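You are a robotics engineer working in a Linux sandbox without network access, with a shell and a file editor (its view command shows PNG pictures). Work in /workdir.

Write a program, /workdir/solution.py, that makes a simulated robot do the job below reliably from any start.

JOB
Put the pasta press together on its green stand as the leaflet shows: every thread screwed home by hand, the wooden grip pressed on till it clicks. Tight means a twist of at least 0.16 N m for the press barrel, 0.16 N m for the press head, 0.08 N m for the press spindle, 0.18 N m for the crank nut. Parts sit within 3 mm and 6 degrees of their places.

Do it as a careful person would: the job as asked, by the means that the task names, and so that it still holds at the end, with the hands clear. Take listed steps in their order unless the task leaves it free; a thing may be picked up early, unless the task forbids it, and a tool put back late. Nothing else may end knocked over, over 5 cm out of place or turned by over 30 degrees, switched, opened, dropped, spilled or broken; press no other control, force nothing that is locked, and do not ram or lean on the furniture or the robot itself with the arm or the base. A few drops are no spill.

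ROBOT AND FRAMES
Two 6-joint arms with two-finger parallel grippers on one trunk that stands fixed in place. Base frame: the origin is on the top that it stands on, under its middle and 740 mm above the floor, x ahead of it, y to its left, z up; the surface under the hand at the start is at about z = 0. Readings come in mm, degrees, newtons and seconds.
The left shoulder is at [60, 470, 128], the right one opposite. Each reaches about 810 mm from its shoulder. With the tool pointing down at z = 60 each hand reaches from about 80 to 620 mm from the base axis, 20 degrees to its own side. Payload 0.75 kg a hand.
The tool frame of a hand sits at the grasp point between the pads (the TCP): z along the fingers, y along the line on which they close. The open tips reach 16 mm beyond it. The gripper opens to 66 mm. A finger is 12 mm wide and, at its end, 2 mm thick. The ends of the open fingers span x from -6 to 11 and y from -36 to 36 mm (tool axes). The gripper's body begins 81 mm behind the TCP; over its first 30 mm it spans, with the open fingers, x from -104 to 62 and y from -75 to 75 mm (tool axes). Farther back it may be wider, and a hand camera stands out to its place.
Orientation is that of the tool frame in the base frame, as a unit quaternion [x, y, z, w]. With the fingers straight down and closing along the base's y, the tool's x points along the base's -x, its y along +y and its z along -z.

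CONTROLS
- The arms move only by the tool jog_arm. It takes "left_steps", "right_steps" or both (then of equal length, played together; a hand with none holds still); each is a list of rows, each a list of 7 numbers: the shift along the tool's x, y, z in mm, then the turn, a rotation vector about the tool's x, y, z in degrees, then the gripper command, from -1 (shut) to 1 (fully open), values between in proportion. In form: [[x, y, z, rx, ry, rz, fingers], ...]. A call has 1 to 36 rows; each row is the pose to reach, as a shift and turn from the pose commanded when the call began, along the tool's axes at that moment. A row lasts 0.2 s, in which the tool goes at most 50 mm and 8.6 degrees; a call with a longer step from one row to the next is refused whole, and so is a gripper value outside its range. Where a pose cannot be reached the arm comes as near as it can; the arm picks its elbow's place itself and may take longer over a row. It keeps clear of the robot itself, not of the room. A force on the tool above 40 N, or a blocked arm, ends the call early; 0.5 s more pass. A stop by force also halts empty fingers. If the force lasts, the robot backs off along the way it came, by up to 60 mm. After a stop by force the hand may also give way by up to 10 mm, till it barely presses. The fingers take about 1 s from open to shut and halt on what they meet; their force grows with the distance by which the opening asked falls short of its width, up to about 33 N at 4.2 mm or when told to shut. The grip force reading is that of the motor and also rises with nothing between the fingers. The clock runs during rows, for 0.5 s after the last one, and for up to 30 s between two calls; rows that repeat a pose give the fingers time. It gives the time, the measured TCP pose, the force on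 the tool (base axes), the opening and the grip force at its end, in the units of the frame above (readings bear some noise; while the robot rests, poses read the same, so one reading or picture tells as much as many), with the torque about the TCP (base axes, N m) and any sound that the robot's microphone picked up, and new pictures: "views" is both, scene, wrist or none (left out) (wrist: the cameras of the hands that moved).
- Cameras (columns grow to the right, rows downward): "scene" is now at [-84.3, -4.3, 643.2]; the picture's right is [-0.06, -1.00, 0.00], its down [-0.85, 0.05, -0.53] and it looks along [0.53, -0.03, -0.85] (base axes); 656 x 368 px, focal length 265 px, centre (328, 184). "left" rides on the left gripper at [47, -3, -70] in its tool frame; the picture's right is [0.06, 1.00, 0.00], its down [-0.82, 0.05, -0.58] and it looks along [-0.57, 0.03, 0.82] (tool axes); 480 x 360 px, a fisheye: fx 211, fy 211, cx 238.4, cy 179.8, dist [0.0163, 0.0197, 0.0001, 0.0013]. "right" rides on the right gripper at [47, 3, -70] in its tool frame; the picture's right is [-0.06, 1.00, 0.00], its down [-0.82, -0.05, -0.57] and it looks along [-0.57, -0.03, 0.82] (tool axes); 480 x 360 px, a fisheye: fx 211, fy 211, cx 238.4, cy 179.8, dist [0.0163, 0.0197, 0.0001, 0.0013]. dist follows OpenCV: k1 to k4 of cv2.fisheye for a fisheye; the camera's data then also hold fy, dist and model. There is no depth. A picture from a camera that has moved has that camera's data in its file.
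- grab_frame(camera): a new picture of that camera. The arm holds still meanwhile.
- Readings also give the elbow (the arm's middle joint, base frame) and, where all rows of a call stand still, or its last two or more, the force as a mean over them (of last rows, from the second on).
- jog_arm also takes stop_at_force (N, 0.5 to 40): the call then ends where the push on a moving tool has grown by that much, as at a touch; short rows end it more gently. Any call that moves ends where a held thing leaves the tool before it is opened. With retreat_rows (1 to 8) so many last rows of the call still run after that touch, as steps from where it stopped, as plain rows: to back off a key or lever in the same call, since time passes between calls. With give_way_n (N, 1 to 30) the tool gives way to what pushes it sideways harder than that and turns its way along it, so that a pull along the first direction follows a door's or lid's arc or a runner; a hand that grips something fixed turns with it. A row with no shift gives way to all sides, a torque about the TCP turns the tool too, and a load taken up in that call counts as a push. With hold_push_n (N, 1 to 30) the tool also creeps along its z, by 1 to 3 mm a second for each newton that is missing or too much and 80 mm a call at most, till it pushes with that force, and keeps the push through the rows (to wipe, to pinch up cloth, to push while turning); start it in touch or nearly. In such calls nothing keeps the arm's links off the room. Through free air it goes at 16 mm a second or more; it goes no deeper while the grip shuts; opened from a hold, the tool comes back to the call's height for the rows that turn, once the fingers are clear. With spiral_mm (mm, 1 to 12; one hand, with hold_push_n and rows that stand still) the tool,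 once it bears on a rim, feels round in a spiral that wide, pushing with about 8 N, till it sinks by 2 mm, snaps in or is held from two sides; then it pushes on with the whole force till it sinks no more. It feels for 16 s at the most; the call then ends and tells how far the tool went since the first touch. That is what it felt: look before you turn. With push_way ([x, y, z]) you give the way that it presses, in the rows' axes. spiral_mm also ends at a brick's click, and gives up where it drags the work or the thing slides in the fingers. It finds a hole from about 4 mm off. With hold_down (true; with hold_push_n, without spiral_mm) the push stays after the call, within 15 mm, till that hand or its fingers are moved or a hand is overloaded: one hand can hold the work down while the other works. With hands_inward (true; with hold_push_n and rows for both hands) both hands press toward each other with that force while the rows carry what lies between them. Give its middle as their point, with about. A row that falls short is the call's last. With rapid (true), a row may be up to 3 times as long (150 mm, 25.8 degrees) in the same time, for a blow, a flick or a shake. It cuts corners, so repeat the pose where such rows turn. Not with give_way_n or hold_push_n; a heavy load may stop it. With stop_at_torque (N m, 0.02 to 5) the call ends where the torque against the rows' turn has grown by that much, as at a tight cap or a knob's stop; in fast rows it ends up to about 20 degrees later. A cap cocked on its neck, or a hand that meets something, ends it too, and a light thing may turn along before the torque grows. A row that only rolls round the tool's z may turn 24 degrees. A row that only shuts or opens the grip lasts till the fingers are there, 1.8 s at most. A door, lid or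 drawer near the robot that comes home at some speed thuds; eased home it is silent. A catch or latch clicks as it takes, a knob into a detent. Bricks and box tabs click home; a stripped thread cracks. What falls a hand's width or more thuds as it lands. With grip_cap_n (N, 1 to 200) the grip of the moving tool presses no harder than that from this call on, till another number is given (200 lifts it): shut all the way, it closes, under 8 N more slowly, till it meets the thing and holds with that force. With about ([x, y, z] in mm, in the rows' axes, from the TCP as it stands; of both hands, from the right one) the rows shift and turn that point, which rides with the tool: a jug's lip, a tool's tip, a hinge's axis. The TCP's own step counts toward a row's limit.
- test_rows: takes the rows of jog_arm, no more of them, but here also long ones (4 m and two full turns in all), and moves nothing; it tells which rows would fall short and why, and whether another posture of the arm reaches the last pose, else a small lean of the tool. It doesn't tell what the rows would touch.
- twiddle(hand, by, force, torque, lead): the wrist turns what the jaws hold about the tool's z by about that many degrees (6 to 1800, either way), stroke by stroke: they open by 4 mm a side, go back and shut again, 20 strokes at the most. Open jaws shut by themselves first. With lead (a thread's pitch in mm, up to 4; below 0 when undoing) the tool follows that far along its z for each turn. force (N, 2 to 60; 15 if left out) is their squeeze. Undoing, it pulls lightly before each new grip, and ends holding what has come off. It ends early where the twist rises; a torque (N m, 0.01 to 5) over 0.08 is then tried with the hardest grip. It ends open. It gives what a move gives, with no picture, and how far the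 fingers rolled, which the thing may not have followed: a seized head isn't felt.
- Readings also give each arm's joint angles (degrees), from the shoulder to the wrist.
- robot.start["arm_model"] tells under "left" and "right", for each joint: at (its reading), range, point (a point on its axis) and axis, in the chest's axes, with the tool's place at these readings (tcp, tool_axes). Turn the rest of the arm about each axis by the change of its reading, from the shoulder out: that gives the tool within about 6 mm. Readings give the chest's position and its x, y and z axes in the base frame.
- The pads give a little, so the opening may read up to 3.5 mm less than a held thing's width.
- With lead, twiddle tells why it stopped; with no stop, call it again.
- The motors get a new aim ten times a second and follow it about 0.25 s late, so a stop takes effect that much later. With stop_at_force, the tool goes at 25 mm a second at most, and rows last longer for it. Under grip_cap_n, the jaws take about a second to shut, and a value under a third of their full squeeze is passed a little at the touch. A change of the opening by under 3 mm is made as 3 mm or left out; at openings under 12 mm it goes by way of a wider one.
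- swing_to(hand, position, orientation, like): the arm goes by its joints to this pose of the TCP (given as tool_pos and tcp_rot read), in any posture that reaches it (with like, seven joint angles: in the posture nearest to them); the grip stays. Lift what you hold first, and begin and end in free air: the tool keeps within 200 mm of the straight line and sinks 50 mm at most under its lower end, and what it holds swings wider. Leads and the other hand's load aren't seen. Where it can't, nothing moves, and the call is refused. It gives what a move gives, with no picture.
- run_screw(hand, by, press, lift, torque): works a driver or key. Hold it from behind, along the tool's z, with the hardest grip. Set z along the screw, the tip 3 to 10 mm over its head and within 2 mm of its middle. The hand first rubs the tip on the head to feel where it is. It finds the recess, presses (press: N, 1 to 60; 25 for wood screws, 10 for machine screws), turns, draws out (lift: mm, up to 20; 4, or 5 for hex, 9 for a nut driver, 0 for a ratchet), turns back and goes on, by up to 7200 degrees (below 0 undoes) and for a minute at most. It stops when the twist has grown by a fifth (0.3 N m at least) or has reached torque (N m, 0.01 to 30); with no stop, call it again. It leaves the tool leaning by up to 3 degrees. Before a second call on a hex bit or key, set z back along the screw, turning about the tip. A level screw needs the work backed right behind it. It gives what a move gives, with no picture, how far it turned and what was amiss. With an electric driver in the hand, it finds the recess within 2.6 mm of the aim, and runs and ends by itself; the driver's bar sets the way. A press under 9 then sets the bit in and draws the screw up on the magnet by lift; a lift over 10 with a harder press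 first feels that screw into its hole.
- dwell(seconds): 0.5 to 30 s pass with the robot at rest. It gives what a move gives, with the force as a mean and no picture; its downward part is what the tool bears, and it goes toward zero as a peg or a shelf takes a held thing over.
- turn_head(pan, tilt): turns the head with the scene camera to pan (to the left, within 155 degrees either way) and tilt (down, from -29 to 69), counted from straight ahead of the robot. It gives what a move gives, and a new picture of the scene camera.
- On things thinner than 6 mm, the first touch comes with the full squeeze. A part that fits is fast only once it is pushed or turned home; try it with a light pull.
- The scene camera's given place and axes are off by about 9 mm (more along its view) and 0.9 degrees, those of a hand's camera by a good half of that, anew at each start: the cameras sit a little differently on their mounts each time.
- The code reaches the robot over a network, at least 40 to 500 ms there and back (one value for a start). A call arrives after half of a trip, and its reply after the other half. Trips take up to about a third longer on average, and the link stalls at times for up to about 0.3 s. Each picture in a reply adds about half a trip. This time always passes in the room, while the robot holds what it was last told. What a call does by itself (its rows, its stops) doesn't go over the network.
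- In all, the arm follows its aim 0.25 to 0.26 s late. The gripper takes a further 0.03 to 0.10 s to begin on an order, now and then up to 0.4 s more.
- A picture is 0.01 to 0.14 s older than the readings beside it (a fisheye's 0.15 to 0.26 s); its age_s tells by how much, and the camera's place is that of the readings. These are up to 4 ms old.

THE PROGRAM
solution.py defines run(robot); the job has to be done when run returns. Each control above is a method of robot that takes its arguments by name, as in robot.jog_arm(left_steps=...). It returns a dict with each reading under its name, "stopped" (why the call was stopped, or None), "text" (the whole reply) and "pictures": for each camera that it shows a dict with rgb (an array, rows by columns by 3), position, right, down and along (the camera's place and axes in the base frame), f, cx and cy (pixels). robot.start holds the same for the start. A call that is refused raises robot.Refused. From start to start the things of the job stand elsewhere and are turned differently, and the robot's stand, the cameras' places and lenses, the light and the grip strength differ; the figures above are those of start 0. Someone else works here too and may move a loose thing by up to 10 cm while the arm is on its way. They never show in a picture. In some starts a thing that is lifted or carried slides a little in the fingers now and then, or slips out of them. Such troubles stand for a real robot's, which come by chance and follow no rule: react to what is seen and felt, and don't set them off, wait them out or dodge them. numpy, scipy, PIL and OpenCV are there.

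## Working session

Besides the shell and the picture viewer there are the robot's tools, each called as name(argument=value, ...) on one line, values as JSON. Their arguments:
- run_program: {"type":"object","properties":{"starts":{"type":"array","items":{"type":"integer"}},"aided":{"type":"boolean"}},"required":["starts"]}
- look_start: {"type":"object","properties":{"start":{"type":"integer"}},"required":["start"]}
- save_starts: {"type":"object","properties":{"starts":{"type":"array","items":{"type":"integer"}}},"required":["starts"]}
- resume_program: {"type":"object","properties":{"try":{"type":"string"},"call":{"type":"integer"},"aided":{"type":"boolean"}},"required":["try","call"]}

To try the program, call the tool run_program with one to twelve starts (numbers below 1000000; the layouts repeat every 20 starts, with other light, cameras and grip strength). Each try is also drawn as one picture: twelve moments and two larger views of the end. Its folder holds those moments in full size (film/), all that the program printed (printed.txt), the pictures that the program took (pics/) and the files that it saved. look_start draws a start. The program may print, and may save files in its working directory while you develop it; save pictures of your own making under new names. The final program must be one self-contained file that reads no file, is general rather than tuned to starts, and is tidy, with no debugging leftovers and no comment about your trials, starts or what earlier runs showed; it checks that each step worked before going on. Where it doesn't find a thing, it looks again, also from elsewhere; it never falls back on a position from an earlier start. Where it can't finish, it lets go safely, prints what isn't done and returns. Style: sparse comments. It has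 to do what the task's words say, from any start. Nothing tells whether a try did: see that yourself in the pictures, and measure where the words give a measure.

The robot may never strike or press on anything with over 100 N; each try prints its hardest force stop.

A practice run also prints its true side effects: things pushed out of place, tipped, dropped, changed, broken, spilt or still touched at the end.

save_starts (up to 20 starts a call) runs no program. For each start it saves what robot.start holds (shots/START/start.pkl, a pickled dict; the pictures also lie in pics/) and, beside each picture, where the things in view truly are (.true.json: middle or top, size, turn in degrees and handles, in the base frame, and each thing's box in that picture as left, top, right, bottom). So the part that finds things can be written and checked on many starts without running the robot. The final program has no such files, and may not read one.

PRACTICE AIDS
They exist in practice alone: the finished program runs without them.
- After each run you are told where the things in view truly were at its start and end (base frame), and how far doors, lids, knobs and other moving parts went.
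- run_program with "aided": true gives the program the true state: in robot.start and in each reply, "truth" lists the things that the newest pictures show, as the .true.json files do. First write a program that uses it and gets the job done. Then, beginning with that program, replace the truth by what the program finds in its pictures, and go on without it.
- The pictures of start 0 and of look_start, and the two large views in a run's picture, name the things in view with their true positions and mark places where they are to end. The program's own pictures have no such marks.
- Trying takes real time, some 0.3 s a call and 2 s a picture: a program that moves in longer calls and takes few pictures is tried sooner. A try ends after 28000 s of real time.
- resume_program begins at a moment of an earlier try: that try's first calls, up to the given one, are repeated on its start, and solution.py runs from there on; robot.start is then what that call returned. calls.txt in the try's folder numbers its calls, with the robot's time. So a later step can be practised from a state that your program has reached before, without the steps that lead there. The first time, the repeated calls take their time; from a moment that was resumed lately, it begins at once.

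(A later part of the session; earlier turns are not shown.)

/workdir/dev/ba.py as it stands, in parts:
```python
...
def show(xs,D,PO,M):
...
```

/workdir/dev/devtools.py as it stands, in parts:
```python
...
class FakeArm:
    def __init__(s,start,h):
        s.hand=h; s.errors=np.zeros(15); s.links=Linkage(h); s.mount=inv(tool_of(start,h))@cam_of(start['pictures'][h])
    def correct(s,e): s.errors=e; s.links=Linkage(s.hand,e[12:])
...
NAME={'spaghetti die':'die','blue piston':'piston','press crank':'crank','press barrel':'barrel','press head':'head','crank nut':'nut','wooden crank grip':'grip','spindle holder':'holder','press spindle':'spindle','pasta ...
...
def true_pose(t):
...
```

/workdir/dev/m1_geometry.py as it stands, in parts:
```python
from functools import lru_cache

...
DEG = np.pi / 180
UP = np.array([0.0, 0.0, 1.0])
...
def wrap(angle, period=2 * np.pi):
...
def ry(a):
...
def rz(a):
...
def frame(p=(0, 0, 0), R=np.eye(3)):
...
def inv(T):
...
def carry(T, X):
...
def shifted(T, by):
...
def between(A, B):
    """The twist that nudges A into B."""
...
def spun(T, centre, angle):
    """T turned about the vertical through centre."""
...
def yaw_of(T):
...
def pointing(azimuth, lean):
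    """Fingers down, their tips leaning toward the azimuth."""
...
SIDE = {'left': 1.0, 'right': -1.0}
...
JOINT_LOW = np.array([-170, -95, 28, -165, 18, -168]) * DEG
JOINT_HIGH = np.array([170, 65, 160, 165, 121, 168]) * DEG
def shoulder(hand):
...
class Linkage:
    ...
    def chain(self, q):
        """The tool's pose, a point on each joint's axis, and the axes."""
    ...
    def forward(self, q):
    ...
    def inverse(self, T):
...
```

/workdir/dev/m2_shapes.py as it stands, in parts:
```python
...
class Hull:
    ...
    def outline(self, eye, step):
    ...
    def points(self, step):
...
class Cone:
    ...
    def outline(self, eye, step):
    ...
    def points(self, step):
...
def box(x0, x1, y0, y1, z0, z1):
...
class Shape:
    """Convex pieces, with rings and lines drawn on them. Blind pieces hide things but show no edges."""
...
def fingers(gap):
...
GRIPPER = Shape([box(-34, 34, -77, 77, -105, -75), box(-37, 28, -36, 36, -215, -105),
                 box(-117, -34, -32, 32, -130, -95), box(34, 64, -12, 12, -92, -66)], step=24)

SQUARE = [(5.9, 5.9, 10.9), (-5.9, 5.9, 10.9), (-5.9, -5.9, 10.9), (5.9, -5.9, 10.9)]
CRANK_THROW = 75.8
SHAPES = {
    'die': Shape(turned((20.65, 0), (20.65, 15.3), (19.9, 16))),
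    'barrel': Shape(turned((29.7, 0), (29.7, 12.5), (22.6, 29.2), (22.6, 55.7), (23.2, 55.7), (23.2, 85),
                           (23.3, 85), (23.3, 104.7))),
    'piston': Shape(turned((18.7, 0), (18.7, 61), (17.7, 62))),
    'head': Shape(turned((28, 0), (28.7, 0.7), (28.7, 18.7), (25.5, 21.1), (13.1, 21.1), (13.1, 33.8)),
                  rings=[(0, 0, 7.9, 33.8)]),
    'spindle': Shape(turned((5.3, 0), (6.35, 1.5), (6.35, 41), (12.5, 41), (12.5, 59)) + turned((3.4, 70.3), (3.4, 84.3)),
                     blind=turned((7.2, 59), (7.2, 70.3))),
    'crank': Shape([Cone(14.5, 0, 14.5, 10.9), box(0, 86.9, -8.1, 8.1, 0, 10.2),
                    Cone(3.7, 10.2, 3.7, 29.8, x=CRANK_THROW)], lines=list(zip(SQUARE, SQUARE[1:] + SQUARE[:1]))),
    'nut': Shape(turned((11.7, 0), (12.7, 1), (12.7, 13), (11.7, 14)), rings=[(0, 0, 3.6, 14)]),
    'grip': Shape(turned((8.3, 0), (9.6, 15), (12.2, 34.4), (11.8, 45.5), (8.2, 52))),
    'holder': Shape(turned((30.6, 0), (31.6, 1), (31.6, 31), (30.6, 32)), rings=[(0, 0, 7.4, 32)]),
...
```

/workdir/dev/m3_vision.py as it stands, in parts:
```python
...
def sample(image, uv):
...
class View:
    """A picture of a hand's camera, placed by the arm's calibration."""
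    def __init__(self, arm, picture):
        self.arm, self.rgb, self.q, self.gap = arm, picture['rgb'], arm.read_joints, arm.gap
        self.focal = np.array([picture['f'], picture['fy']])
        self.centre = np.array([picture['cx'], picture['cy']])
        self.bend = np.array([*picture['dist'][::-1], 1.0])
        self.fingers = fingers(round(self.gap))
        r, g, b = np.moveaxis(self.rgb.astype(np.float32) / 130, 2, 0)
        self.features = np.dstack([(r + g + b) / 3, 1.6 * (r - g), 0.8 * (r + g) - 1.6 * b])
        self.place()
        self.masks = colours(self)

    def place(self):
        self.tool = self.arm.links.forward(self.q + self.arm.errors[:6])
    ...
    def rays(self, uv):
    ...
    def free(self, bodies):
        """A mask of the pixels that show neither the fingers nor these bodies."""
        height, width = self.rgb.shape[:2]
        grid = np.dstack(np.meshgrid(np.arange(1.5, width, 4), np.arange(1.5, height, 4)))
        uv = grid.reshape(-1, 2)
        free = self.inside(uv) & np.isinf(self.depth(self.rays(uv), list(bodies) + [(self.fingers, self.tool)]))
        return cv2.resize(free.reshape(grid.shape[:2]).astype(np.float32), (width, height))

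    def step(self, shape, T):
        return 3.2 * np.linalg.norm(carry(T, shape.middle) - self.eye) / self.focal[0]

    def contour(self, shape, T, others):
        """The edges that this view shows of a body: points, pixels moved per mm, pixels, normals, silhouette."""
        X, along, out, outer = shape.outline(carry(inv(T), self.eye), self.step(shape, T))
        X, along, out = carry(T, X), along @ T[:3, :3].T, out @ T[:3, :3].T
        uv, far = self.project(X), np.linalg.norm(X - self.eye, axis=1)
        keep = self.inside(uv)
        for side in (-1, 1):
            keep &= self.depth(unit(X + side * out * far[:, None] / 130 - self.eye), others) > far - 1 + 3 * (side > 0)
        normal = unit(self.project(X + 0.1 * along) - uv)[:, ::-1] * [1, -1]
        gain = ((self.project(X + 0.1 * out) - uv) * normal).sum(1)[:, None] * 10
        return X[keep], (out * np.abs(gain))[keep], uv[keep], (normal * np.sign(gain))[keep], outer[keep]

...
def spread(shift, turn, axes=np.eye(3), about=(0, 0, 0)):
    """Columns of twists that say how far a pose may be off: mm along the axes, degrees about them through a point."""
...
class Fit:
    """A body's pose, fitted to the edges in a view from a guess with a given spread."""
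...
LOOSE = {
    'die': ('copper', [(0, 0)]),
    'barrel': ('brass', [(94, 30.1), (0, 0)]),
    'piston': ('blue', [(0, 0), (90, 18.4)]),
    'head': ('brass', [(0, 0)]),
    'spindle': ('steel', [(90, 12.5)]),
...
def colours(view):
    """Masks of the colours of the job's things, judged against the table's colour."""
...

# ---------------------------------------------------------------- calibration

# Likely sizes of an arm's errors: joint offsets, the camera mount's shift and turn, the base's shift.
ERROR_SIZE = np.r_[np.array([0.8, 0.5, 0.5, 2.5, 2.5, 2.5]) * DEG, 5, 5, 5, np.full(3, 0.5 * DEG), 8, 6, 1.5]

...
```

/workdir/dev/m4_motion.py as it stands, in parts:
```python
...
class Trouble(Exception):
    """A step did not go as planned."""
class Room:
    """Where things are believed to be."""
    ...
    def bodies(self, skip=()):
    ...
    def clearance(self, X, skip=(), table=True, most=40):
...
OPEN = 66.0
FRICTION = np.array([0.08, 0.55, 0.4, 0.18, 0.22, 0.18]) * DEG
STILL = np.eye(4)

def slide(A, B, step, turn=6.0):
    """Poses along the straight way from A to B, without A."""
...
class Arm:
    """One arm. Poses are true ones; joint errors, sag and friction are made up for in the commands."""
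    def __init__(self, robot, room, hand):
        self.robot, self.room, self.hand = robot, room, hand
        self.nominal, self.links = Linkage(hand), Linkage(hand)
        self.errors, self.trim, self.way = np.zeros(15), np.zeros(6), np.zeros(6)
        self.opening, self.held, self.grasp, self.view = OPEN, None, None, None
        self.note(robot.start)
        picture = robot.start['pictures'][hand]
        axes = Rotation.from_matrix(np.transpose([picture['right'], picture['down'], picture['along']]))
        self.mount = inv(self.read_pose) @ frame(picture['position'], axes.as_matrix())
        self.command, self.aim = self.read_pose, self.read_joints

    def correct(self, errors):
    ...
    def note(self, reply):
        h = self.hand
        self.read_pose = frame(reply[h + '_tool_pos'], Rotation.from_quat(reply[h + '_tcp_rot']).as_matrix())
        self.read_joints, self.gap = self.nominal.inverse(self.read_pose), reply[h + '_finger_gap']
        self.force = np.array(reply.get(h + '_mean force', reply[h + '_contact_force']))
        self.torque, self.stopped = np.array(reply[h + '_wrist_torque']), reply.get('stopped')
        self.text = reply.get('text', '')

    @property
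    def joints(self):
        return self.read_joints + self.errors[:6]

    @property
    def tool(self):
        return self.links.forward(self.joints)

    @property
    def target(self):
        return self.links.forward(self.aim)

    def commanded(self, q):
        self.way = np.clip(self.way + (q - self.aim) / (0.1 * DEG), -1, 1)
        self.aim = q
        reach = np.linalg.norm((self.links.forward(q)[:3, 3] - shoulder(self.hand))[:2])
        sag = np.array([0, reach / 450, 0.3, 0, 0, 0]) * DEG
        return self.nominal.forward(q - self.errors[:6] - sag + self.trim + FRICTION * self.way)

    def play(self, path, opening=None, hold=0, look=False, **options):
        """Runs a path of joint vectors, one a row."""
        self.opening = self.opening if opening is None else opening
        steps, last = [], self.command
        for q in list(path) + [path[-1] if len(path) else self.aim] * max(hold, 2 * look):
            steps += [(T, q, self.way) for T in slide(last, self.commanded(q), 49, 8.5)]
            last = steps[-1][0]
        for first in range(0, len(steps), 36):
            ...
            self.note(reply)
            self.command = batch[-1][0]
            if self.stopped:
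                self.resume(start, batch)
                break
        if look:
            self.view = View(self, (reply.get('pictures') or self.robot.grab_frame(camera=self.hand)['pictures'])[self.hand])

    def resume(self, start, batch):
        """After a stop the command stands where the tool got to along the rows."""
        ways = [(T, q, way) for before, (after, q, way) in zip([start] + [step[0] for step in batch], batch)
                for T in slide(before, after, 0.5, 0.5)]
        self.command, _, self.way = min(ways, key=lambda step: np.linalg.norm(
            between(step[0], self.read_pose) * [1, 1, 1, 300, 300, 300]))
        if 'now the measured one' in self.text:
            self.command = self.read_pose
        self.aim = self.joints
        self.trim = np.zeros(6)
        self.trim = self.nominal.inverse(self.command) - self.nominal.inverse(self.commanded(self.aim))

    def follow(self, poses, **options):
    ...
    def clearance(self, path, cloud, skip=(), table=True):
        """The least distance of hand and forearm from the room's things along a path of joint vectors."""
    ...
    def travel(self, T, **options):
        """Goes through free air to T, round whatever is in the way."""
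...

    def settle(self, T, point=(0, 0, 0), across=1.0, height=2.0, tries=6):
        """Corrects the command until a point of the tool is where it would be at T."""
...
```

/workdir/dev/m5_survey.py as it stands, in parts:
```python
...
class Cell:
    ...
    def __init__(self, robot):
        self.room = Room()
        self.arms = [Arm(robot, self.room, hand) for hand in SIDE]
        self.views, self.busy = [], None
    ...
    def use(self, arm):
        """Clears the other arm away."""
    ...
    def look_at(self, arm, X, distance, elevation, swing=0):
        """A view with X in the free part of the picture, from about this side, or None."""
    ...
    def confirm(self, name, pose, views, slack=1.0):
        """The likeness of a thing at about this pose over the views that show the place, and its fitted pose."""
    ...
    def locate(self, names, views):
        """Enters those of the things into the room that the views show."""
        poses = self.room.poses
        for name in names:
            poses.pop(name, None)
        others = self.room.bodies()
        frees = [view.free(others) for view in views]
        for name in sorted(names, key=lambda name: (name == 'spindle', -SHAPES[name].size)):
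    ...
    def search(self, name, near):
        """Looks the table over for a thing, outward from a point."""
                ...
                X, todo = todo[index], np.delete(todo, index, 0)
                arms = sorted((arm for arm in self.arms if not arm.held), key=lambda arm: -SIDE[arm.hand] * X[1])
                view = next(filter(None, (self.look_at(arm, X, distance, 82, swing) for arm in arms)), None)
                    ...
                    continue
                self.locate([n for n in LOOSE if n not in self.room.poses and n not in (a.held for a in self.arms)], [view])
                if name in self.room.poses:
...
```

```bash
cd /workdir/dev && mkdir -p old && cp m*.py old/ && python3 - <<'EOF'
import re
s=open('m2_shapes.py').read()
a=s.index("SQUARE = ["); b=s.index("SHAPES = {")
s=s[:a]+'''
def corners(half, z):
    return [(half, half, z), (-half, half, z), (-half, -half, z), (half, -half, z)]


def loop(points):
    return list(zip(points, points[1:] + points[:1]))


CRANK_THROW = 76.3
SQUARE = Shape([], blind=[box(-5.25, 5.25, -5.25, 5.25, 59, 70), Cone(3.9, 70, 3.9, 84.3)],
               lines=loop(corners(5.25, 59)) + loop(corners(5.25, 70)) + list(zip(corners(5.25, 59), corners(5.25, 70))))
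'''+s[b:]
a=s.index("    'spindle': Shape("); b=s.index("    'nut': Shape(")
s=s[:a]+'''    'spindle': Shape(turned((5.3, 0), (6.35, 1.5), (6.35, 41), (12.5, 41), (12.5, 59))
                     + turned((3.8, 70.3), (3.8, 83.5), (3.2, 84.3)), blind=turned((7.2, 59), (7.2, 70.3))),
    'crank': Shape([Cone(14.9, 0, 14.9, 12), Cone(3.8, 9, 3.8, 34, x=CRANK_THROW),
                    Hull([(x, y * side, z) for x, y in ((0, 8.9), (85.5, 8.9), (88, 6.4)) for side in (-1, 1) for z in (0, 9)])],
                   lines=loop(corners(6.1, 12))),
'''+s[b:]
open('m2_shapes.py','w').write(s)

s=open('m3_vision.py').read()
s=s.replace('''        self.place()
        self.masks = colours(self)
''','''        self.place()
        self.load = [(SHAPES[arm.held], self.tool @ inv(arm.grasp))] if arm.held else []
        self.masks = colours(self)
''')
s=s.replace('''        """A mask of the pixels that show neither the fingers nor these bodies."""''','''        """A mask of the pixels that show neither the fingers, nor their load, nor these bodies."""''')
s=s.replace("np.isinf(self.depth(self.rays(uv), list(bodies) + [(self.fingers, self.tool)]))","np.isinf(self.depth(self.rays(uv), [*bodies, *self.load, (self.fingers, self.tool)]))")
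s=s.replace('''

# ---------------------------------------------------------------- calibration
''','''

def square_yaw(sightings):
    """The turn of the spindle's square, from the sharpness of its edges in several (view, spindle's place)."""
    yaws, shifts = np.arange(0, 90, 1.5) * DEG, np.dstack(np.meshgrid(*[np.arange(-1.5, 1.6, 0.5)] * 2)).reshape(-1, 1, 2)
    votes = np.zeros(len(yaws))
    for view, place in sightings:
        for i, yaw in enumerate(yaws):
            _, _, uv, normal, _ = view.contour(SQUARE, frame(place, rz(yaw)), [(view.fingers, view.tool)], 1.3)
            sides = [sample(view.features, uv + shifts + side * normal)[..., 0] for side in (-0.7, 0.7)]
            votes[i] += np.sqrt(np.abs(sides[0] - sides[1])).mean(1).max()
    peak = np.maximum(votes - np.percentile(votes, 75), 0)
    return np.angle(peak @ np.exp(4j * yaws)) / 4


# ---------------------------------------------------------------- calibration
''')
s=s.replace('''    def contour(self, shape, T, others):
        """The edges that this view shows of a body: points, pixels moved per mm, pixels, normals, silhouette."""
        X, along, out, outer = shape.outline(carry(inv(T), self.eye), self.step(shape, T))''','''    def contour(self, shape, T, others, spacing=3.2):
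        """The edges that this view shows of a body: points, pixels moved per mm, pixels, normals, silhouette."""
        X, along, out, outer = shape.outline(carry(inv(T), self.eye), self.step(shape, T, spacing))''')
s=s.replace('''    def step(self, shape, T):
        return 3.2 * np''','''    def step(self, shape, T, spacing=3.2):
        return spacing * np''')
open('m3_vision.py','w').write(s)

s=open('m4_motion.py').read()
s=s.replace('''FRICTION = np.array([0.08, 0.55, 0.4, 0.18, 0.22, 0.18]) * DEG
''','''SAG = np.array([0, 0.95, 0.48, 0, 0, 0]) * DEG
FRICTION = np.array([0.15, 0.6, 0.4, 0.18, 0.18, 0.18]) * DEG
NIMBLE = np.array([0.4, 0, 0, 1, 1, 0])
''')
s=s.replace('''        self.command, self.aim = self.read_pose, self.read_joints
''','''        self.aim = self.read_joints
        self.command = self.nominal.forward(self.aim - 0.7 * self.lag(self.aim))
''')
a=s.index("    def commanded(self, q):"); b=s.index("    def play(")
s=s[:a]+'''    @property
    def load(self):
        """The pose of the held part."""
        return self.tool @ inv(self.grasp)

    def lag(self, q):
        """How far the joints come to rest from their command, by weight and by friction."""
        reach = np.linalg.norm((self.links.forward(q)[:3, 3] - shoulder(self.hand))[:2])
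        return (SAG - FRICTION * self.way) * [1, reach / 450, 1, 1, 1, 1]

    def commanded(self, q):
        self.way = np.clip(self.way + (q - self.aim) / (0.1 * DEG), -1, 1)
        self.aim = q
        return self.nominal.forward(q - self.errors[:6] - self.lag(q) + self.trim)

'''+s[b:]
s=s.replace('''                self.resume(start, batch)
                break
        if look:
            self.view = View(self, (reply.get('pictures') or self.robot.grab_frame(camera=self.hand)['pictures'])[self.hand])
''','''                self.resume(start, batch)
                break
        if self.held and self.gap < 10:
            name, self.held = self.held, None
            raise Trouble(f'the {name} slipped out of the fingers')
        if look:
            self.look(reply.get('pictures'))

    def look(self, pictures=None):
        self.view = View(self, (pictures or self.robot.grab_frame(camera=self.hand)['pictures'])[self.hand])
''')
s=s.replace('''        self.aim = self.joints
        self.trim = np.zeros(6)
        self.trim = self.nominal.inverse(self.command) - self.nominal.inverse(self.commanded(self.aim))
''','''        self.aim = self.joints
''')
s=s.replace('''        self.text = reply.get('text', '')
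''','''        self.text = reply.get('text', '')
''')
s=s.replace('''                if self.stopped:
                    raise Trouble(f'the {self.hand} arm was stopped on its way')''','''                if self.stopped or np.linalg.norm(between(self.tool, T)[:3]) > 25:
                    raise Trouble(f'the {self.hand} arm was stopped on its way')''')
a=s.index("    def settle(")
s=s[:a]+'''    def steer(self, point, by):
        """The change of base and wrist joints that shifts a point of the tool sideways."""
        tool, at, axes = self.links.chain(self.aim)
        J = np.cross(axes, carry(tool, point) - at).T[:2] * NIMBLE
        return J.T @ np.linalg.solve(J @ J.T + 100 * np.eye(2), by[:2]) * NIMBLE

    def settle(self, T, point, across=1.0, height=2.0):
        """Corrects the command until a point of the tool is where it would be at T.
        Shoulder and elbow move in jerks, so the last bit is left to the other joints."""
        goal = self.links.inverse(T)
        for turn in range(7):
            miss = carry(T, point) - carry(self.tool, point)
            aside, tilt = np.linalg.norm(miss[:2]), np.linalg.norm(between(self.tool, T)[3:])
            rough = turn < 4 and (aside > 4 or abs(miss[2]) > height or tilt > 2 * DEG)
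            if not rough and aside < across:
                break
            change = 0.8 * (goal - self.joints) if rough else 0.85 * self.steer(point, miss)
            self.way = np.clip(self.way + change / (0.1 * DEG), -1, 1)
            self.trim, self.aim = self.trim + self.aim + change - goal, goal
            self.play([], hold=1)
        self.trim, self.aim = self.trim + self.aim - goal, goal
'''
open('m4_motion.py','w').write(s)

s=open('m5_survey.py').read()
s=s.replace('''        """Enters those of the things into the room that the views show."""
        poses = self.room.poses
        for name in names:
            poses.pop(name, None)
        others = self.room.bodies()
''','''        """Enters those of the things into the room that the views show in a place not yet taken."""
        poses, others = self.room.poses, self.room.bodies()
''')
s=s.replace('''        self.room = Room()
        self.arms = [Arm(robot, self.room, hand) for hand in SIDE]''','''        self.robot, self.room = robot, Room()
        self.arms = [Arm(robot, self.room, hand) for hand in SIDE]''')
s=s.replace('''                self.locate([n for n in LOOSE if n not in self.room.poses and n not in (a.held for a in self.arms)], [view])''','''                self.locate([n for n in LOOSE if n not in self.room.poses], [view])''')
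s=s.replace('''                arms = sorted((arm for arm in self.arms if not arm.held), key=lambda arm: -SIDE[arm.hand] * X[1])''','''                arms = sorted(self.arms, key=lambda arm: -SIDE[arm.hand] * X[1])''')
open('m5_survey.py','w').write(s)
EOF
sed -i 's/s.hand=h; s.errors/s.hand=h; s.held=None; s.errors/' devtools.py
cat > m6_handling.py <<'EOF'
from m5_survey import *


# ---------------------------------------------------------------- picking up and putting down

PAD = np.array([2.0, 0.0, 10.0])

# Each part's width between the pads, and how far up its axis they take it when it stands and when it lies.
HOLDS = {
    'die': (40.6, 14, None),
    'barrel': (44, 78, 50),
    'piston': (36.8, 57, 42),
    'head': (56.5, 13, None),
    'spindle': (24.2, 50, 50),
    'crank': (17.5, 9.5, None),
    'nut': (24, 10.5, None),
    'grip': (23.2, 38, 38),
}


def hand_at(point, azimuth, lean, roll=0.0):
    """The tool's pose with the pads at a point."""
    R = pointing(azimuth, lean) @ rz(roll)
    return frame(point - R @ PAD, R)


def heading(T):
    """The azimuth that a tool's fingers lean toward."""
    return np.arctan2(-T[0, 1], T[1, 1])


def backed(T, by):
    return shifted(T, -by * T[:3, 2])


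def upright(T):
    return T[2, 2] > 0.7


def tidy(name, T):
    """A resting part's pose with its free turn fixed: x along the base's, or straight down if it lies."""
    if name == 'crank':
        return frame(T[:3, 3], rz(yaw_of(T)))
    if upright(T):
        return frame(T[:3, 3])
    tilt = next(tilt for tilt, _ in LOOSE[name][1] if tilt)
    return frame(T[:3, 3], rz(np.arctan2(T[1, 2], T[0, 2])) @ ry(tilt * DEG))


def opening_for(name, spare=18):
    return min(OPEN, HOLDS[name][0] + spare)


def grasps(name, pose, shifting=False):
    """(cost, lean, tool in the part's frame) of the grasps that can seat a part, or that can at least shift it."""
    _, high, along = HOLDS[name]
    if name == 'crank':
        point, azimuths, leans, best = (25, 0, high), (0, 180) if shifting else (0,), range(5, 36, 5), 20
    elif upright(pose):
        point, azimuths, leans, best = (0, 0, high), range(0, 360, 15), range(10, 41, 10) if shifting else range(15, 41, 5), 20
    else:
        point, azimuths, leans, best = (3, 0, along), (0,), range(50, 131, 10) if shifting else range(45, 76, 5), 55 + 30 * shifting
    return [(((lean - best) / 25) ** 2, lean, hand_at(np.array(point), azimuth * DEG, lean * DEG, roll * DEG))
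            for lean in leans for azimuth in azimuths for roll in ((0, 180) if shifting else (0,))]


def strain(arm, poses):
    """How near its joints' limits an arm comes in these poses; infinite beyond them."""
    path = np.array([arm.links.inverse(T) for T in poses])
    slack = np.minimum(path - JOINT_LOW, JOINT_HIGH - path).min(0)
    if slack.min() < 0:
        return np.inf
    return (np.clip(1 - slack / (20 * DEG), 0, 1) ** 2).sum() + 0.3 * (path[:, 3] ** 2).max() + 0.03 * (path[:, 5] ** 2).max()


class Handler(Cell):
    def __init__(self, robot):
        super().__init__(robot)
        self.built, self.last_seen = [], {}

    def crowding(self, arm, poses, opening, skip):
        """How near a hand comes to other things in these poses; infinite if too near."""
        body = arm.clearance([arm.links.inverse(T) for T in poses], GRIPPER.cloud)
        tips = self.room.clearance(np.vstack([carry(T, fingers(round(opening)).cloud) for T in poses]), skip, table=False)
        return np.inf if body < 8 or tips < 3 else max(0, 1 - body / 30) + max(0, 1 - tips / 12)

    def cheapest(self, options, opening, skip=()):
        """The best of (cost, arm, the hand's poses, result), as (cost, arm, result), or None."""
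        options = [(cost + strain(arm, poses), arm, poses, result) for cost, arm, poses, result in options if cost < np.inf]
        best = None
        for cost, arm, poses, result in sorted(options, key=lambda option: option[0]):
            if cost >= (best[0] if best else np.inf):
                break
            cost += self.crowding(arm, poses, opening, skip)
            if cost < (best[0] if best else np.inf):
                best = (cost, arm, result)
        return best

    def best_grasp(self, name, pose, onward=None):
        """The best hand and grasp for a part; onward(arm, lean, grasp) is the cost of what follows."""
        options = [(cost + (onward(arm, lean, grasp) if onward else 0), arm,
                    [shifted(pose @ grasp, up * UP) for up in (0, 30, 60)], grasp)
                   for arm in self.arms for cost, lean, grasp in grasps(name, pose, onward is None)]
        return self.cheapest(options, opening_for(name), [name])

    def refit(self, arm, name, slack):
        """Checks a part's place in the arm's last view, and looks for it there if it has gone."""
        poses = self.room.poses
        like, pose = self.confirm(name, poses[name], [arm.view], slack)
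        if like is not None and like > 0.6:
            poses[name] = tidy(name, pose)
            return
        self.last_seen[name] = poses.pop(name)[:3, 3]
        self.locate([name], [arm.view])
        raise Trouble(f'the {name} is not where it was')

    def glance(self, arm, name):
        """Notes other things that have turned up in the arm's last view."""
        self.locate([other for other in LOOSE if other not in (name, 'spindle', *self.built)], [arm.view])

    def in_hand(self, arm):
        """Measures how the held part sits in the fingers, in the arm's last view."""
        name, tool = arm.held, arm.view.tool
        pad, axes, others, fits = carry(tool, PAD), tool[:3, :3], self.room.bodies([name]), []
        for pivot, slip in [(0, 0)] + [(p, s) for s in (0, 6, -6) for p in (10, -10, 22, -22, 0, 36, -36)]:
            guess = tool @ frame(PAD, ry(pivot * DEG)) @ frame(-PAD) @ inv(arm.grasp)
            guess = shifted(guess, -slip * guess[:3, 2])
            basis = spread(np.array([1.5, 0.5, 1.5]), np.array([0.7, 3.0, 0.7]), axes, about=pad - guess[:3, 3])
            fits.append(Fit(arm.view, SHAPES[name], guess, basis, others, reach=12))
            if fits[0].score > 0.75 and fits[0].surprise < 3:
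                break
        fit = max(fits, key=lambda fit: fit.score)
        if fit.score < 0.55:
            raise Trouble(f'the {name} cannot be made out in the fingers')
        arm.grasp = inv(fit.pose) @ tool
        return fit

    def pick(self, arm, name, grasp):
        poses = self.room.poses
        self.use(arm)
        arm.travel(shifted(poses[name] @ grasp, 60 * UP), opening=opening_for(name), look=True)
        self.refit(arm, name, 2)
        self.glance(arm, name)
        if self.crowding(arm, [shifted(poses[name] @ grasp, up * UP) for up in (0, 30)], arm.opening, [name]) == np.inf:
            raise Trouble(f'something is in the way of the {name}')
        arm.line(shifted(poses[name] @ grasp, 18 * UP), 9, look=True)
        self.refit(arm, name, 1)
        T = poses[name] @ grasp
        arm.settle(shifted(T, 16 * UP), PAD, 1.5, 4)
        arm.line(shifted(T, UP), 4)
        arm.settle(T, PAD, 1.0, 1.5)
        arm.grip(0)
        part = poses.pop(name)
        self.last_seen[name] = part[:3, 3]
        if abs(arm.gap - HOLDS[name][0]) > 3.5:
            raise Trouble(f'the fingers missed the {name}')
        held = inv(arm.tool) @ part
        held[1, 3] -= carry(held, carry(grasp, PAD))[1]
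        arm.held, arm.grasp = name, inv(held)
        arm.follow(slide(T, shifted(T, 15 * UP), 4) + slide(shifted(T, 15 * UP), shifted(T, 50 * UP), 9), look=True)
        self.in_hand(arm)

    def free_place(self, arm, name, rest, onward):
        """A clear place on the table for the held part, from which its next grasp is a good one."""
        here, middle, best = arm.load[:2, 3], SHAPES[name].middle, (np.inf, None)
        height = next(height for tilt, height in LOOSE[name][1] if (tilt == 0) == upright(rest))
        spots = sorted(((x, y) for x in range(130, 451, 40) for y in range(-280, 361, 40)),
                       key=lambda spot: np.linalg.norm(spot - here) + 2 * np.hypot(spot[0] - 230, spot[1]))
        for spot in spots:
            if self.room.clearance(np.array([[*spot, 10.0]]), table=False, most=60) < 35:
                continue
            for yaw in np.arange(0, 360, 30) * DEG:
                R = rz(yaw) @ rest[:3, :3]
                pose = frame((*(spot - (R @ middle)[:2]), height), R)
                way = [shifted(pose @ arm.grasp, up * UP) for up in (0, 50)]
                cost = strain(arm, way)
                if cost > min(best[0], 1.5) or self.room.clearance(carry(pose, SHAPES[name].cloud), table=False) < 22:
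                    continue
                cost += self.crowding(arm, way, opening_for(name), [name])
                then = cost < best[0] and self.best_grasp(name, tidy(name, pose), onward)
                if then and cost + then[0] < best[0]:
                    best = (cost + then[0], pose)
            if best[0] < 1.5:
                break
        if best[1] is None:
            raise Trouble(f'there is no free place for the {name}')
        return best[1]

    def put_down(self, arm, rest, onward=None):
        """Sets the held part on the table, resting the way it did."""
        name = arm.held
        for _ in range(3):
            pose = self.free_place(arm, name, rest, onward)
            arm.travel(shifted(pose @ arm.grasp, 50 * UP), look=True)
            self.in_hand(arm)
            self.glance(arm, name)
            if self.room.clearance(carry(pose, SHAPES[name].cloud), table=False) > 15:
                break
        T = pose @ arm.grasp
        arm.line(shifted(T, 8 * UP), 8)
        arm.settle(shifted(T, 7 * UP), PAD, 3, 2)
        arm.line(shifted(T, -1.5 * UP), 2.5)
        self.room.poses[name] = tidy(name, frame((*arm.load[:2, 3], pose[2, 3]), arm.load[:3, :3]))
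        self.let_go(arm, name, shifted(T, 55 * UP))

    def let_go(self, arm, name, away):
        arm.held = None
        arm.grip(opening_for(name, 14))
        arm.line(away, 8, look=True)

    def fetch(self, name, onward):
        """Takes a part in a grasp that suits what follows, by way of the table if need be. Returns the arm."""
        poses = self.room.poses
        for _ in range(4):
            if name not in poses:
                self.search(name, self.last_seen.get(name, poses['stand'][:3, 3]))
            self.rest = poses[name] = tidy(name, poses[name])
            direct = self.best_grasp(name, self.rest, onward)
            plan = direct or self.best_grasp(name, self.rest)
            if plan is None:
                raise Trouble(f'no hand can take the {name} where it lies')
            _, arm, grasp = plan
            self.pick(arm, name, grasp)
            if direct:
                return arm
            self.put_down(arm, self.rest, onward)
        raise Trouble(f'the {name} cannot be taken the right way')
EOF
cat > m7_assembly.py <<'EOF'
from m6_handling import *


# ---------------------------------------------------------------- putting the press together

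# In the leaflet's order. Heights of each part's foot: where it meets its seat, where the hand lets go of it,
# where it then rests, and at home; and the parts that show where the seat is.
Seat = namedtuple('Seat', 'rim low rests home marks')
SEATS = {
    'die': Seat(95.0, 90.0, 89.0, 89.0, ['stand']),
    'barrel': Seat(95.5, 91.5, 91.5, 83.3, ['stand', 'die']),
    'piston': Seat(187.0, 143.0, 105.0, 105.0, ['barrel']),
    'head': Seat(188.3, 185.7, 185.7, 176.7, ['barrel']),
    'spindle': Seat(210.3, 206.0, 206.0, 170.0, ['head']),
    'crank': Seat(240.3, 235.0, 234.0, 229.0, ['head', 'spindle']),
    'nut': Seat(254.3, 248.5, 248.4, 241.0, ['head', 'spindle']),
    'grip': Seat(263.0, 252.0, 245.0, 238.0, ['crank']),
}

# Turns from where a thread takes to where it is home, and the twist that counts as tight.
THREADS = {'barrel': (2.5, 0.16), 'head': (3.0, 0.16), 'spindle': (4.5, 0.08), 'nut': (6.0, 0.18)}

# Offsets tried when a part does not find its seat: along the fingers' heading, and across it.
PECKS = [(0, 0), (0, 0), (1.5, 0), (-1.5, 0), (0, 1.3), (0, -1.3), (3, 0), (-3, 0)]
TIP = np.array([8.8, 0.0, 15.9])


class Assembly(Handler):
    def axis(self, name):
        """The point on the table under a part's seat."""
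        if name == 'grip':
            return carry(self.room.poses['crank'], (CRANK_THROW, 0, 0)) * [1, 1, 0]
        return self.room.poses['stand'][:3, 3]

    def bearing(self, arm, name):
        to = self.axis(name) - arm.links.base
        return np.arctan2(to[1], to[0])

    def berth(self, arm, name, grasp):
        """The best way to hold a part over its seat in this grasp, as (cost, arm, the part's yaw), or None."""
        seat = SEATS[name]
        if name == 'crank':
            yaws = self.square + np.arange(4) * np.pi / 2
        else:
            yaws = self.bearing(arm, name) - heading(grasp) + np.arange(-45, 46, 15) * DEG
        options = [(0, arm, [frame(self.axis(name) + z * UP, rz(yaw)) @ grasp for z in (seat.low, seat.rim + 30)], yaw)
                   for yaw in yaws]
        return self.cheapest(options, opening_for(name, 14), [name, *self.built, 'stand'])

    def seating_cost(self, name):
        known = {}

        def cost(arm, lean, grasp):
            if (arm, lean) not in known:
                known[arm, lean] = self.berth(arm, name, grasp)
            return known[arm, lean][0] if known[arm, lean] else np.inf
        return cost

    def sight_seat(self, view, name, others):
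        """How far sideways a view shows a part's seat from where it is believed to be."""
        poses, pull, weight = self.room.poses, np.zeros(2), np.eye(2) * 0.1
        for mark in SEATS[name].marks:
            fit = Fit(view, SHAPES[mark], poses[mark], spread((1.2, 1.2, 0.4), (0, 0, 0.7 * (mark == 'crank'))),
                      others + self.room.bodies([mark, name]))
            if fit.score > 0.6:
                point = carry(inv(poses[mark]), self.axis(name))
                trust = np.linalg.inv(fit.covariance[:2, :2] + 0.1 * np.eye(2))
                pull, weight = pull + trust @ (carry(fit.pose, point) - self.axis(name))[:2], weight + trust
        return np.r_[np.linalg.solve(weight, pull), 0]

    def aim(self, arm, name, yaw):
        """The held part's pose in line with its seat, at table height, as the arm's last view shows both."""
        held = self.in_hand(arm)
        return frame(self.axis(name) + self.sight_seat(arm.view, name, [(held.shape, held.pose)]), rz(yaw))

    def sunk(self, arm, name):
        """Whether the held part's foot has gone into its seat."""
        seat, pose = SEATS[name], self.in_hand(arm).pose
        depth = min(0.55 * (seat.rim - seat.low), 3.2)
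        return pose[2, 3] < seat.rim - depth and np.linalg.norm((pose[:3, 3] - self.axis(name))[:2]) < 4

    def scrub(self, arm, name, T):
        """Bears lightly on the seat's rim and feels round for the way in."""
        foot, path = carry(inv(arm.grasp), (0, 0, 0)), slide(arm.target, T, 1e9) * 30
        for i, pose in enumerate(path):
            radius = 2.4 * min((i + 1) / 24, (29 - i) / 5)
            twist = 6 * DEG * np.sin(0.45 * i) * radius / 2.4 * (name == 'crank')
            path[i] = (arm.links.inverse(spun(pose, self.axis(name), twist))
                       + arm.steer(foot, radius * np.array([np.cos(0.8 * i), np.sin(0.8 * i)])))
        arm.play(path, look=True)

    def insert(self, arm, name):
        """Lowers the held part into its seat."""
        seat, berth = SEATS[name], self.berth(arm, name, arm.grasp)
        if berth is None:
            raise Trouble(f'the {name} has turned in the fingers')
        yaw = berth[2]

        def hand(z):
            return shifted(line, z * UP) @ arm.grasp

        line = frame(self.axis(name), rz(yaw))
        arm.travel(hand(seat.rim + 28), look=True)
        line = self.aim(arm, name, yaw)
        for ahead, aside in PECKS:
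            if strain(arm, [hand(seat.rim)]) == np.inf:
                raise Trouble(f'the {name} has turned in the fingers')
            arm.line(hand(seat.rim + 7), 5)
            arm.settle(hand(seat.rim + 6), carry(inv(arm.grasp), (0, 0, 0)), 2.0, 2.5)
            arm.look()
            line = shifted(self.aim(arm, name, yaw), rz(heading(arm.tool)) @ [ahead, aside, 0])
            arm.settle(hand(seat.rim + 5), carry(inv(arm.grasp), (0, 0, 0)), 0.5, 3.5)
            bottom = max(seat.low - 2, seat.rim - 6)
            arm.line(hand(bottom), 1.5, look=True)
            if not self.sunk(arm, name):
                self.scrub(arm, name, shifted(arm.target, -UP))
                if not self.sunk(arm, name):
                    arm.line(shifted(arm.target, 22 * UP), 4)
                    continue
            if seat.low < bottom:
                arm.line(shifted(arm.target, (seat.low - bottom) * UP), 3)
            return
        raise Trouble(f'the {name} does not go into its seat')

    def sight_part(self, view, name, heights):
        """The best fit of a part at its seat, from guesses at these heights."""
        others, fits = self.room.bodies([name]), []
        for z in heights:
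            guess = frame(self.axis(name) + z * UP, self.room.poses[name][:3, :3])
            tilt = (0.3, 5, 1) if name == 'crank' else 0.5
            fits.append(Fit(view, SHAPES[name], guess, spread((0.6, 0.6, 2), tilt, guess[:3, :3]), others))
        return max(fits, key=lambda fit: fit.score)

    def inspect(self, arm, name, heights):
        """Measures how a part sits at its seat, from elsewhere if the last view does not show it."""
        for swing in (None, 30, -30):
            middle = self.axis(name) + (heights[0] + SHAPES[name].middle[2]) * UP
            view = arm.view if swing is None else self.look_at(arm, middle, 170, 35, swing)
            fit = view and self.sight_part(view, name, heights)
            if fit and fit.score > 0.65:
                self.room.poses[name] = frame(self.axis(name) + fit.pose[2, 3] * UP, self.room.poses[name][:3, :3])
                return fit.pose
        self.last_seen[name] = self.room.poses.pop(name)[:3, 3]
        raise Trouble(f'the {name} is not on the press')

    def place(self, name):
        """Fetches a part and leaves it in its seat."""
        seat, poses = SEATS[name], self.room.poses
        arm = self.fetch(name, self.seating_cost(name))
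        self.insert(arm, name)
        poses[name] = frame(self.axis(name) + seat.rests * UP, rz(yaw_of(arm.load)))
        self.let_go(arm, name, backed(arm.tool, 32))
        if name != 'piston':
            self.inspect(arm, name, (seat.rests, seat.rim))
        self.built.append(name)

    def strokes(self, name):
        """The best hand for screwing a part, with its lean and the ends of its stroke."""
        seat, options = SEATS[name], []
        for arm in self.arms:
            for lean, half, off in product((20, 25, 30, 35), (60, 45), (0, 15, -15)):
                first, last = self.bearing(arm, name) + np.array([off + half, off - half]) * DEG
                poses = [hand_at(self.axis(name) + (z + HOLDS[name][1]) * UP, azimuth, lean * DEG)
                         for z in (seat.rests + 5, seat.home) for azimuth in np.linspace(first, last, 5)]
                options.append((((lean - 20) / 20) ** 2 + (60 - half) / 20, arm, poses, (lean * DEG, first, last)))
        best = self.cheapest(options, opening_for(name, 12), [*self.built, 'stand'])
        if best is None:
            raise Trouble(f'no hand can turn the {name}')
        return best[1], *best[2]

    def screw(self, name):
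        """Screws a part home stroke by stroke, until it resists twice running with more than the twist asked."""
        seat, (turns, twist), poses = SEATS[name], THREADS[name], self.room.poses
        arm, lean, first, last = self.strokes(name)
        axis, lead, wide = self.axis(name), (seat.rests - seat.home) / turns, opening_for(name, 12)
        top = poses[name][2, 3] if poses[name][2, 3] < seat.rests - 2 else seat.rests

        def hand(azimuth, turned):
            return hand_at(axis + (max(top - lead * turned, seat.home) + HOLDS[name][1]) * UP, azimuth, lean)

        def stroke(turned, angle, limit):
            arm.settle(hand(first, turned), PAD, 1.2, 2.0)
            arm.grip(0)
            if abs(arm.gap - HOLDS[name][0]) > 3.5:
                raise Trouble(f'the fingers missed the {name}')
            start = heading(arm.tool)
            arm.follow([hand(first - a, turned + a / (2 * np.pi)) for a in np.linspace(0, angle, int(angle / (7 * DEG)) + 2)[1:]],
                       hold=1, stop_at_torque=limit)
            resisted, turned = bool(arm.stopped), turned + wrap(start - heading(arm.tool)) / (2 * np.pi)
            arm.grip(wide)
            return resisted, turned

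        self.use(arm)
        middle = (first + last) / 2
        arm.travel(backed(hand(middle, 0), 40), opening=wide)
        arm.line(hand(middle, 0), 6)
        turned, stops = 0.0, 0
        while stops < 2 and turned < turns + 1:
            self.swing(arm, hand, first, turned)
            resisted, turned = stroke(turned, first - last, twist + 0.03)
            stops = stops + 1 if resisted else 0
        self.swing(arm, hand, first, turned)
        stroke(turned, 30 * DEG, 2.5 * twist)
        arm.line(backed(arm.target, 32), 8, look=True)
        if abs(self.inspect(arm, name, (seat.home, seat.rests))[2, 3] - seat.home) > 2.2:
            raise Trouble(f'the {name} is not screwed home')

    def swing(self, arm, hand, azimuth, turned):
        now = heading(arm.target)
        arm.follow([hand(now + wrap(azimuth - now) * t, turned)
                    for t in np.linspace(0, 1, int(abs(wrap(azimuth - now)) / (7.5 * DEG)) + 2)])

    def press(self, name, point, floor, azimuths, opening, force):
        """Presses down on a point with the fingertips, until they reach the floor height or bear with this force."""
        options = []
        for arm, lean in product(self.arms, range(10, 56, 5)):
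            for azimuth in azimuths(arm):
                R = pointing(azimuth, lean * DEG)
                T = frame(point - R @ TIP, R)
                options.append(((lean / 30) ** 2, arm, [shifted(T, up * UP) for up in (floor - point[2], 30)], T))
        best = self.cheapest(options, opening, [*self.built, 'stand'])
        if best is None:
            raise Trouble(f'no hand can press the {name}')
        _, arm, T = best
        self.use(arm)
        arm.travel(shifted(T, 30 * UP), opening=opening)
        arm.line(shifted(T, 7 * UP), 5)
        arm.settle(shifted(T, 6 * UP), TIP, 0.8, 2.5)
        heard = ''
        for depth in range(4, 56, 4):
            arm.line(shifted(T, -depth * UP), 2, hold=2)
            heard += arm.text
            if arm.stopped or arm.force[2] > force or (carry(arm.tool, TIP)[2] < floor + 1.5 and arm.force[2] > 8):
                break
        arm.line(shifted(T, 35 * UP), 6, look=True)
        return arm, heard

    def find_square(self):
        spindle, sightings = self.room.poses['spindle'], []
        for arm in sorted(self.arms, key=lambda arm: arm is not self.busy):
            for swing in (-45, -15, 15, 45):
                view = len(sightings) < 4 and self.look_at(arm, spindle[:3, 3] + 65 * UP, 125, 40, swing)
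                fit = view and Fit(view, SHAPES['spindle'], spindle, spread(1, 0.1), self.room.bodies(['spindle']))
                if fit and fit.score > 0.6:
                    sightings.append((view, fit.pose[:3, 3]))
        if len(sightings) < 2:
            raise Trouble("the spindle's square cannot be made out")
        self.square = square_yaw(sightings)

    def press_crank(self):
        seat, crank = SEATS['crank'], self.room.poses['crank']
        yaw = yaw_of(crank)
        point = carry(crank, (-5, 0, 13))
        arm, _ = self.press('crank', point, seat.home + 12, lambda arm: (yaw, yaw + np.pi), 15, 22)
        if self.inspect(arm, 'crank', (seat.home, seat.rests))[2, 3] > seat.home + 3:
            raise Trouble('the crank is not down on its square')

    def press_grip(self):
        seat, grip = SEATS['grip'], self.room.poses['grip']
        arm, heard = self.press('grip', carry(grip, (0, 0, 52)), seat.home + 52,
                                lambda arm: self.bearing(arm, 'grip') + np.array([0, 20, -20]) * DEG, 0, 30)
        self.inspect(arm, 'grip', (seat.home, seat.rests))
        if 'click' not in heard:
            raise Trouble('the grip has not clicked')

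    def mount(self, name):
        if name == 'crank' and name not in self.built:
            self.find_square()
        if name not in self.built:
            self.place(name)
        if name in THREADS:
            self.screw(name)
        elif name == 'crank':
            self.press_crank()
        elif name == 'grip':
            self.press_grip()
        self.room.poses[name][2, 3] = SEATS[name].home

    def recover(self, name):
        """Empties the hands and draws them back."""
        for arm in self.arms:
            if arm.held:
                arm.line(shifted(arm.tool, 30 * UP), 6)
                self.put_down(arm, self.rest)
            elif arm is self.busy:
                arm.grip(max(arm.opening, opening_for(name, 14)))
                arm.line(shifted(arm.tool, 30 * UP), 6)
        if name not in self.room.poses:
            self.built = [other for other in self.built if other != name]
            self.robot.dwell(seconds=4)

    def step(self, name):
        for attempt in range(6):
            try:
                return self.mount(name)
            except Trouble:
                self.recover(name)
                if attempt == 5:
                    raise
EOF
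sed -i 's/^from functools import lru_cache/from collections import namedtuple\nfrom functools import lru_cache\nfrom itertools import product/' m1_geometry.py
cat > t11.py <<'EOF'
"""planner check on the 20 layouts from truth"""
import sys; sys.path.insert(0,'/workdir/dev')
from m7_assembly import *
from devtools import NAME,true_pose
import pickle,json,glob,time
np.set_printoptions(precision=1,suppress=True)
class R: pass
def world(n):
    r=R(); r.start=pickle.load(open(f'/workdir/shots/{n}/start.pkl','rb')); c=Assembly(r); P=c.room.poses
    for f in glob.glob(f'/workdir/shots/{n}/pics/*.true.json'):
        J=json.load(open(f)); J=J if isinstance(J,list) else [v for v in J.values() if isinstance(v,list)][0]
        for t in J: P[NAME[t['name']]]=true_pose(t)
    if 'holder' not in P: return None
    P['stand']=frame((P['holder'][:3,3]+[-70,150,0])*[1,1,0]); return c
if __name__=='__main__':
  rng=np.random.default_rng(int(sys.argv[1]))
  for n in range(20):
    c=world(n)
    if not c: continue
    P=c.room.poses; c.square=rng.uniform(0,1.57); s=''; t0=time.time()
    for name,seat in SEATS.items():
        if name not in P: s+=f' {name}:?'; P[name]=frame((700,700,0)); arm=None
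        else:
            rest=P[name]=tidy(name,P[name]); on=c.seating_cost(name); d=c.best_grasp(name,rest,on); s+=' '+name[:2]+':'
            if not d:
                p=c.best_grasp(name,rest)
                if not p: s+='STUCK'
                else:
                    arm=p[1]; arm.grasp=p[2]; arm.held=name; arm.read_joints=arm.links.inverse(rest@p[2]); P.pop(name)
                    try: pose=c.free_place(arm,name,rest,on); P[name]=tidy(name,pose); d=c.best_grasp(name,P[name],on); s+=arm.hand[0].upper()+'>'
                    except Trouble: s+='NOPLACE'
                    arm.held=None
            if d: s+=f'{d[1].hand[0]}{np.degrees(np.arccos(-d[2][2,2])):.0f}({d[0]:.1f})'
        yaw=c.berth(d[1],name,d[2])[2] if name=='crank' and d else 0
        P[name]=frame(c.axis(name)+seat.rests*UP,rz(yaw)); c.built.append(name)
        if name in THREADS:
            try: a,lean,f,l=c.strokes(name); s+=f'/{a.hand[0]}{lean/DEG:.0f},{(f-l)/DEG:.0f}'
            except Trouble: s+='/NOSTROKE'
        P[name][2,3]=seat.home
    print(n,P['stand'][:2,3].round(),s,round(time.time()-t0))
EOF
python3 t11.py 0
```

```text
0 [350. -20.]  di:l15(0.1) ba:l60(1.2)/r20,120 pi:l25(0.4) he:l25(0.0)/r20,120 sp:L>l55(0.4)/r30,120 cr:R>r25(0.3) nu:r25(0.2)/r30,120 gr:r55(0.1) 1
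1 [350.  80.]  di:l15(0.1) ba:L>l65(1.0)/l20,120 pi:l20(0.0) he:l15(0.1)/l20,120 sp:r60(0.4)/l20,120 cr:l15(0.5) nu:r40(1.2)/l20,120 gr:r60(0.9) 1
2 [350. -20.]  di:r15(0.1) ba:l75(2.3)/r20,120 pi:l25(0.4) he:l20(0.3)/r20,120 sp:l55(0.4)/r30,120 cr:R>r30(0.9) nu:r25(0.1)/r30,120 gr:r55(0.4) 0
3 [350.  30.]  di:l25(0.2) ba:L>r60(1.4)/l20,120 pi:l20(0.0) he:l15(0.1)/l20,120 sp:r55(0.4)/l25,120 cr:r35(1.4) nu:STUCK/l25,120 gr:l50(0.1) 1
4 [300. 130.]  di:l20(0.0) ba:l55(0.8)/l20,120 pi:l20(0.0) he:l15(0.1)/l20,120 sp:L>r60(0.4)/l20,120 cr:R>l25(0.2) nu:l15(0.5)/l20,120 gr:R>r60(0.3) 1
5 [300. -20.]  di:l15(0.1) ba:L>l55(0.9)/l20,120 pi:l25(0.2) he:l15(0.2)/r20,120 sp:r75(2.1)/r25,120 cr:r20(0.7) nu:r20(0.5)/r20,120 gr:r55(0.7) 1
6 [350.  30.]  di:l15(0.1) ba:L>r60(1.0)/l20,120 pi:l20(0.0) he:l15(0.1)/l20,120 sp:r70(1.4)/l25,120 cr:r35(0.8) nu:r35(0.6)/l25,120 gr:r55(0.3) 0
7 [350. -20.]  di:r30(0.4) ba:L>l50(1.2)/r20,120 pi:r25(0.1) he:l20(0.2)/r20,120 sp:R>l55(0.7)/r30,120 cr:R>r25(0.3) nu:r25(0.2)/r30,120 gr:r75(1.8) 1
8 [300. -20.]  di:l15(0.1) ba:l65(1.6)/l20,120 pi:r20(0.0) he:l20(0.1)/r20,120 sp:r55(0.3)/r25,120 cr:l30(0.3) nu:r20(0.2)/r20,120 gr:R>l60(0.6) 1
9 [300.  80.]  di:l15(0.2) ba:l70(1.9)/l20,120 pi:l20(0.0) he:l20(0.2)/l20,120 sp:L>l55(0.3)/l20,120 cr:l20(0.1) nu:r35(0.8)/l20,120 gr:L>l60(0.5) 1
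11 [300.  30.]  di:l20(0.3) ba:l70(1.9)/r20,120 pi:l20(0.0) he:l15(0.4)/l20,120 sp:l55(0.8)/l20,120 cr:l20(0.4) nu:l20(0.4)/l20,120 gr:r55(0.1) 1
12 [300.  80.]  di:l20(0.0) ba:l55(0.7)/l20,120 pi:l15(0.0) he:l15(0.0)/l20,120 sp:l70(2.2)/l20,120 cr:R>l20(0.3) nu:l30(0.6)/l20,120 gr:r50(0.2) 0
13 [300. -20.]  di:l15(0.1) ba:r65(1.9)/l20,120 pi:l25(0.1) he:r20(0.1)/r20,120 sp:R>l65(1.0)/r25,120 cr:r20(0.5) nu:r20(0.1)/r20,120 gr:r65(0.9) 1
14 [300.  30.]  di:l15(0.1) ba:l65(1.8)/r20,120 pi:l20(0.6) he:l15(0.1)/l20,120 sp:R>l60(0.9)/l20,120 cr:l15(0.9) nu:r30(0.4)/l20,120 gr:r55(0.5) 1
15 [300. 130.]  di:l20(0.5) ba:l55(0.8)/l20,120 pi:l15(0.1) he:l15(0.1)/l20,120 sp:L>r55(0.3)/l20,120 cr:R>l20(0.1) nut:?/l20,120 gr:r55(0.3) 1
16 [300. -20.]  di:r20(0.0) ba:r65(1.6)/l20,120 pi:l25(0.1) he:l20(0.1)/r20,120 sp:r70(1.7)/r25,120 cr:l35(0.8) nu:r20(0.1)/r20,120 gr:r55(0.7) 0
17 [300.  30.]  di:l20(0.0) ba:l60(0.8)/r20,120 pi:l20(0.2) he:r25(0.0)/l20,120 sp:r55(0.6)/l20,120 cr:l35(0.6) nu:l25(0.3)/l20,120 gr:r50(0.1) 1
18 [350. -20.]  di:l15(0.1) ba:l55(0.5)/r20,120 pi:l30(0.4) he:r20(0.2)/r20,120 sp:r55(0.3)/r30,120 cr:L>r25(0.5) nu:l30(0.4)/r30,120 gr:R>l60(0.4) 1
19 [350. -20.]  di:l15(0.0) ba:l70(1.6)/r20,120 pi:r20(0.0) he:r25(0.0)/r20,120 sp:R>l55(0.4)/r30,120 cr:L>r30(0.4) nu:r25(0.3)/r30,120 gr:R>l55(0.1) 1
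```

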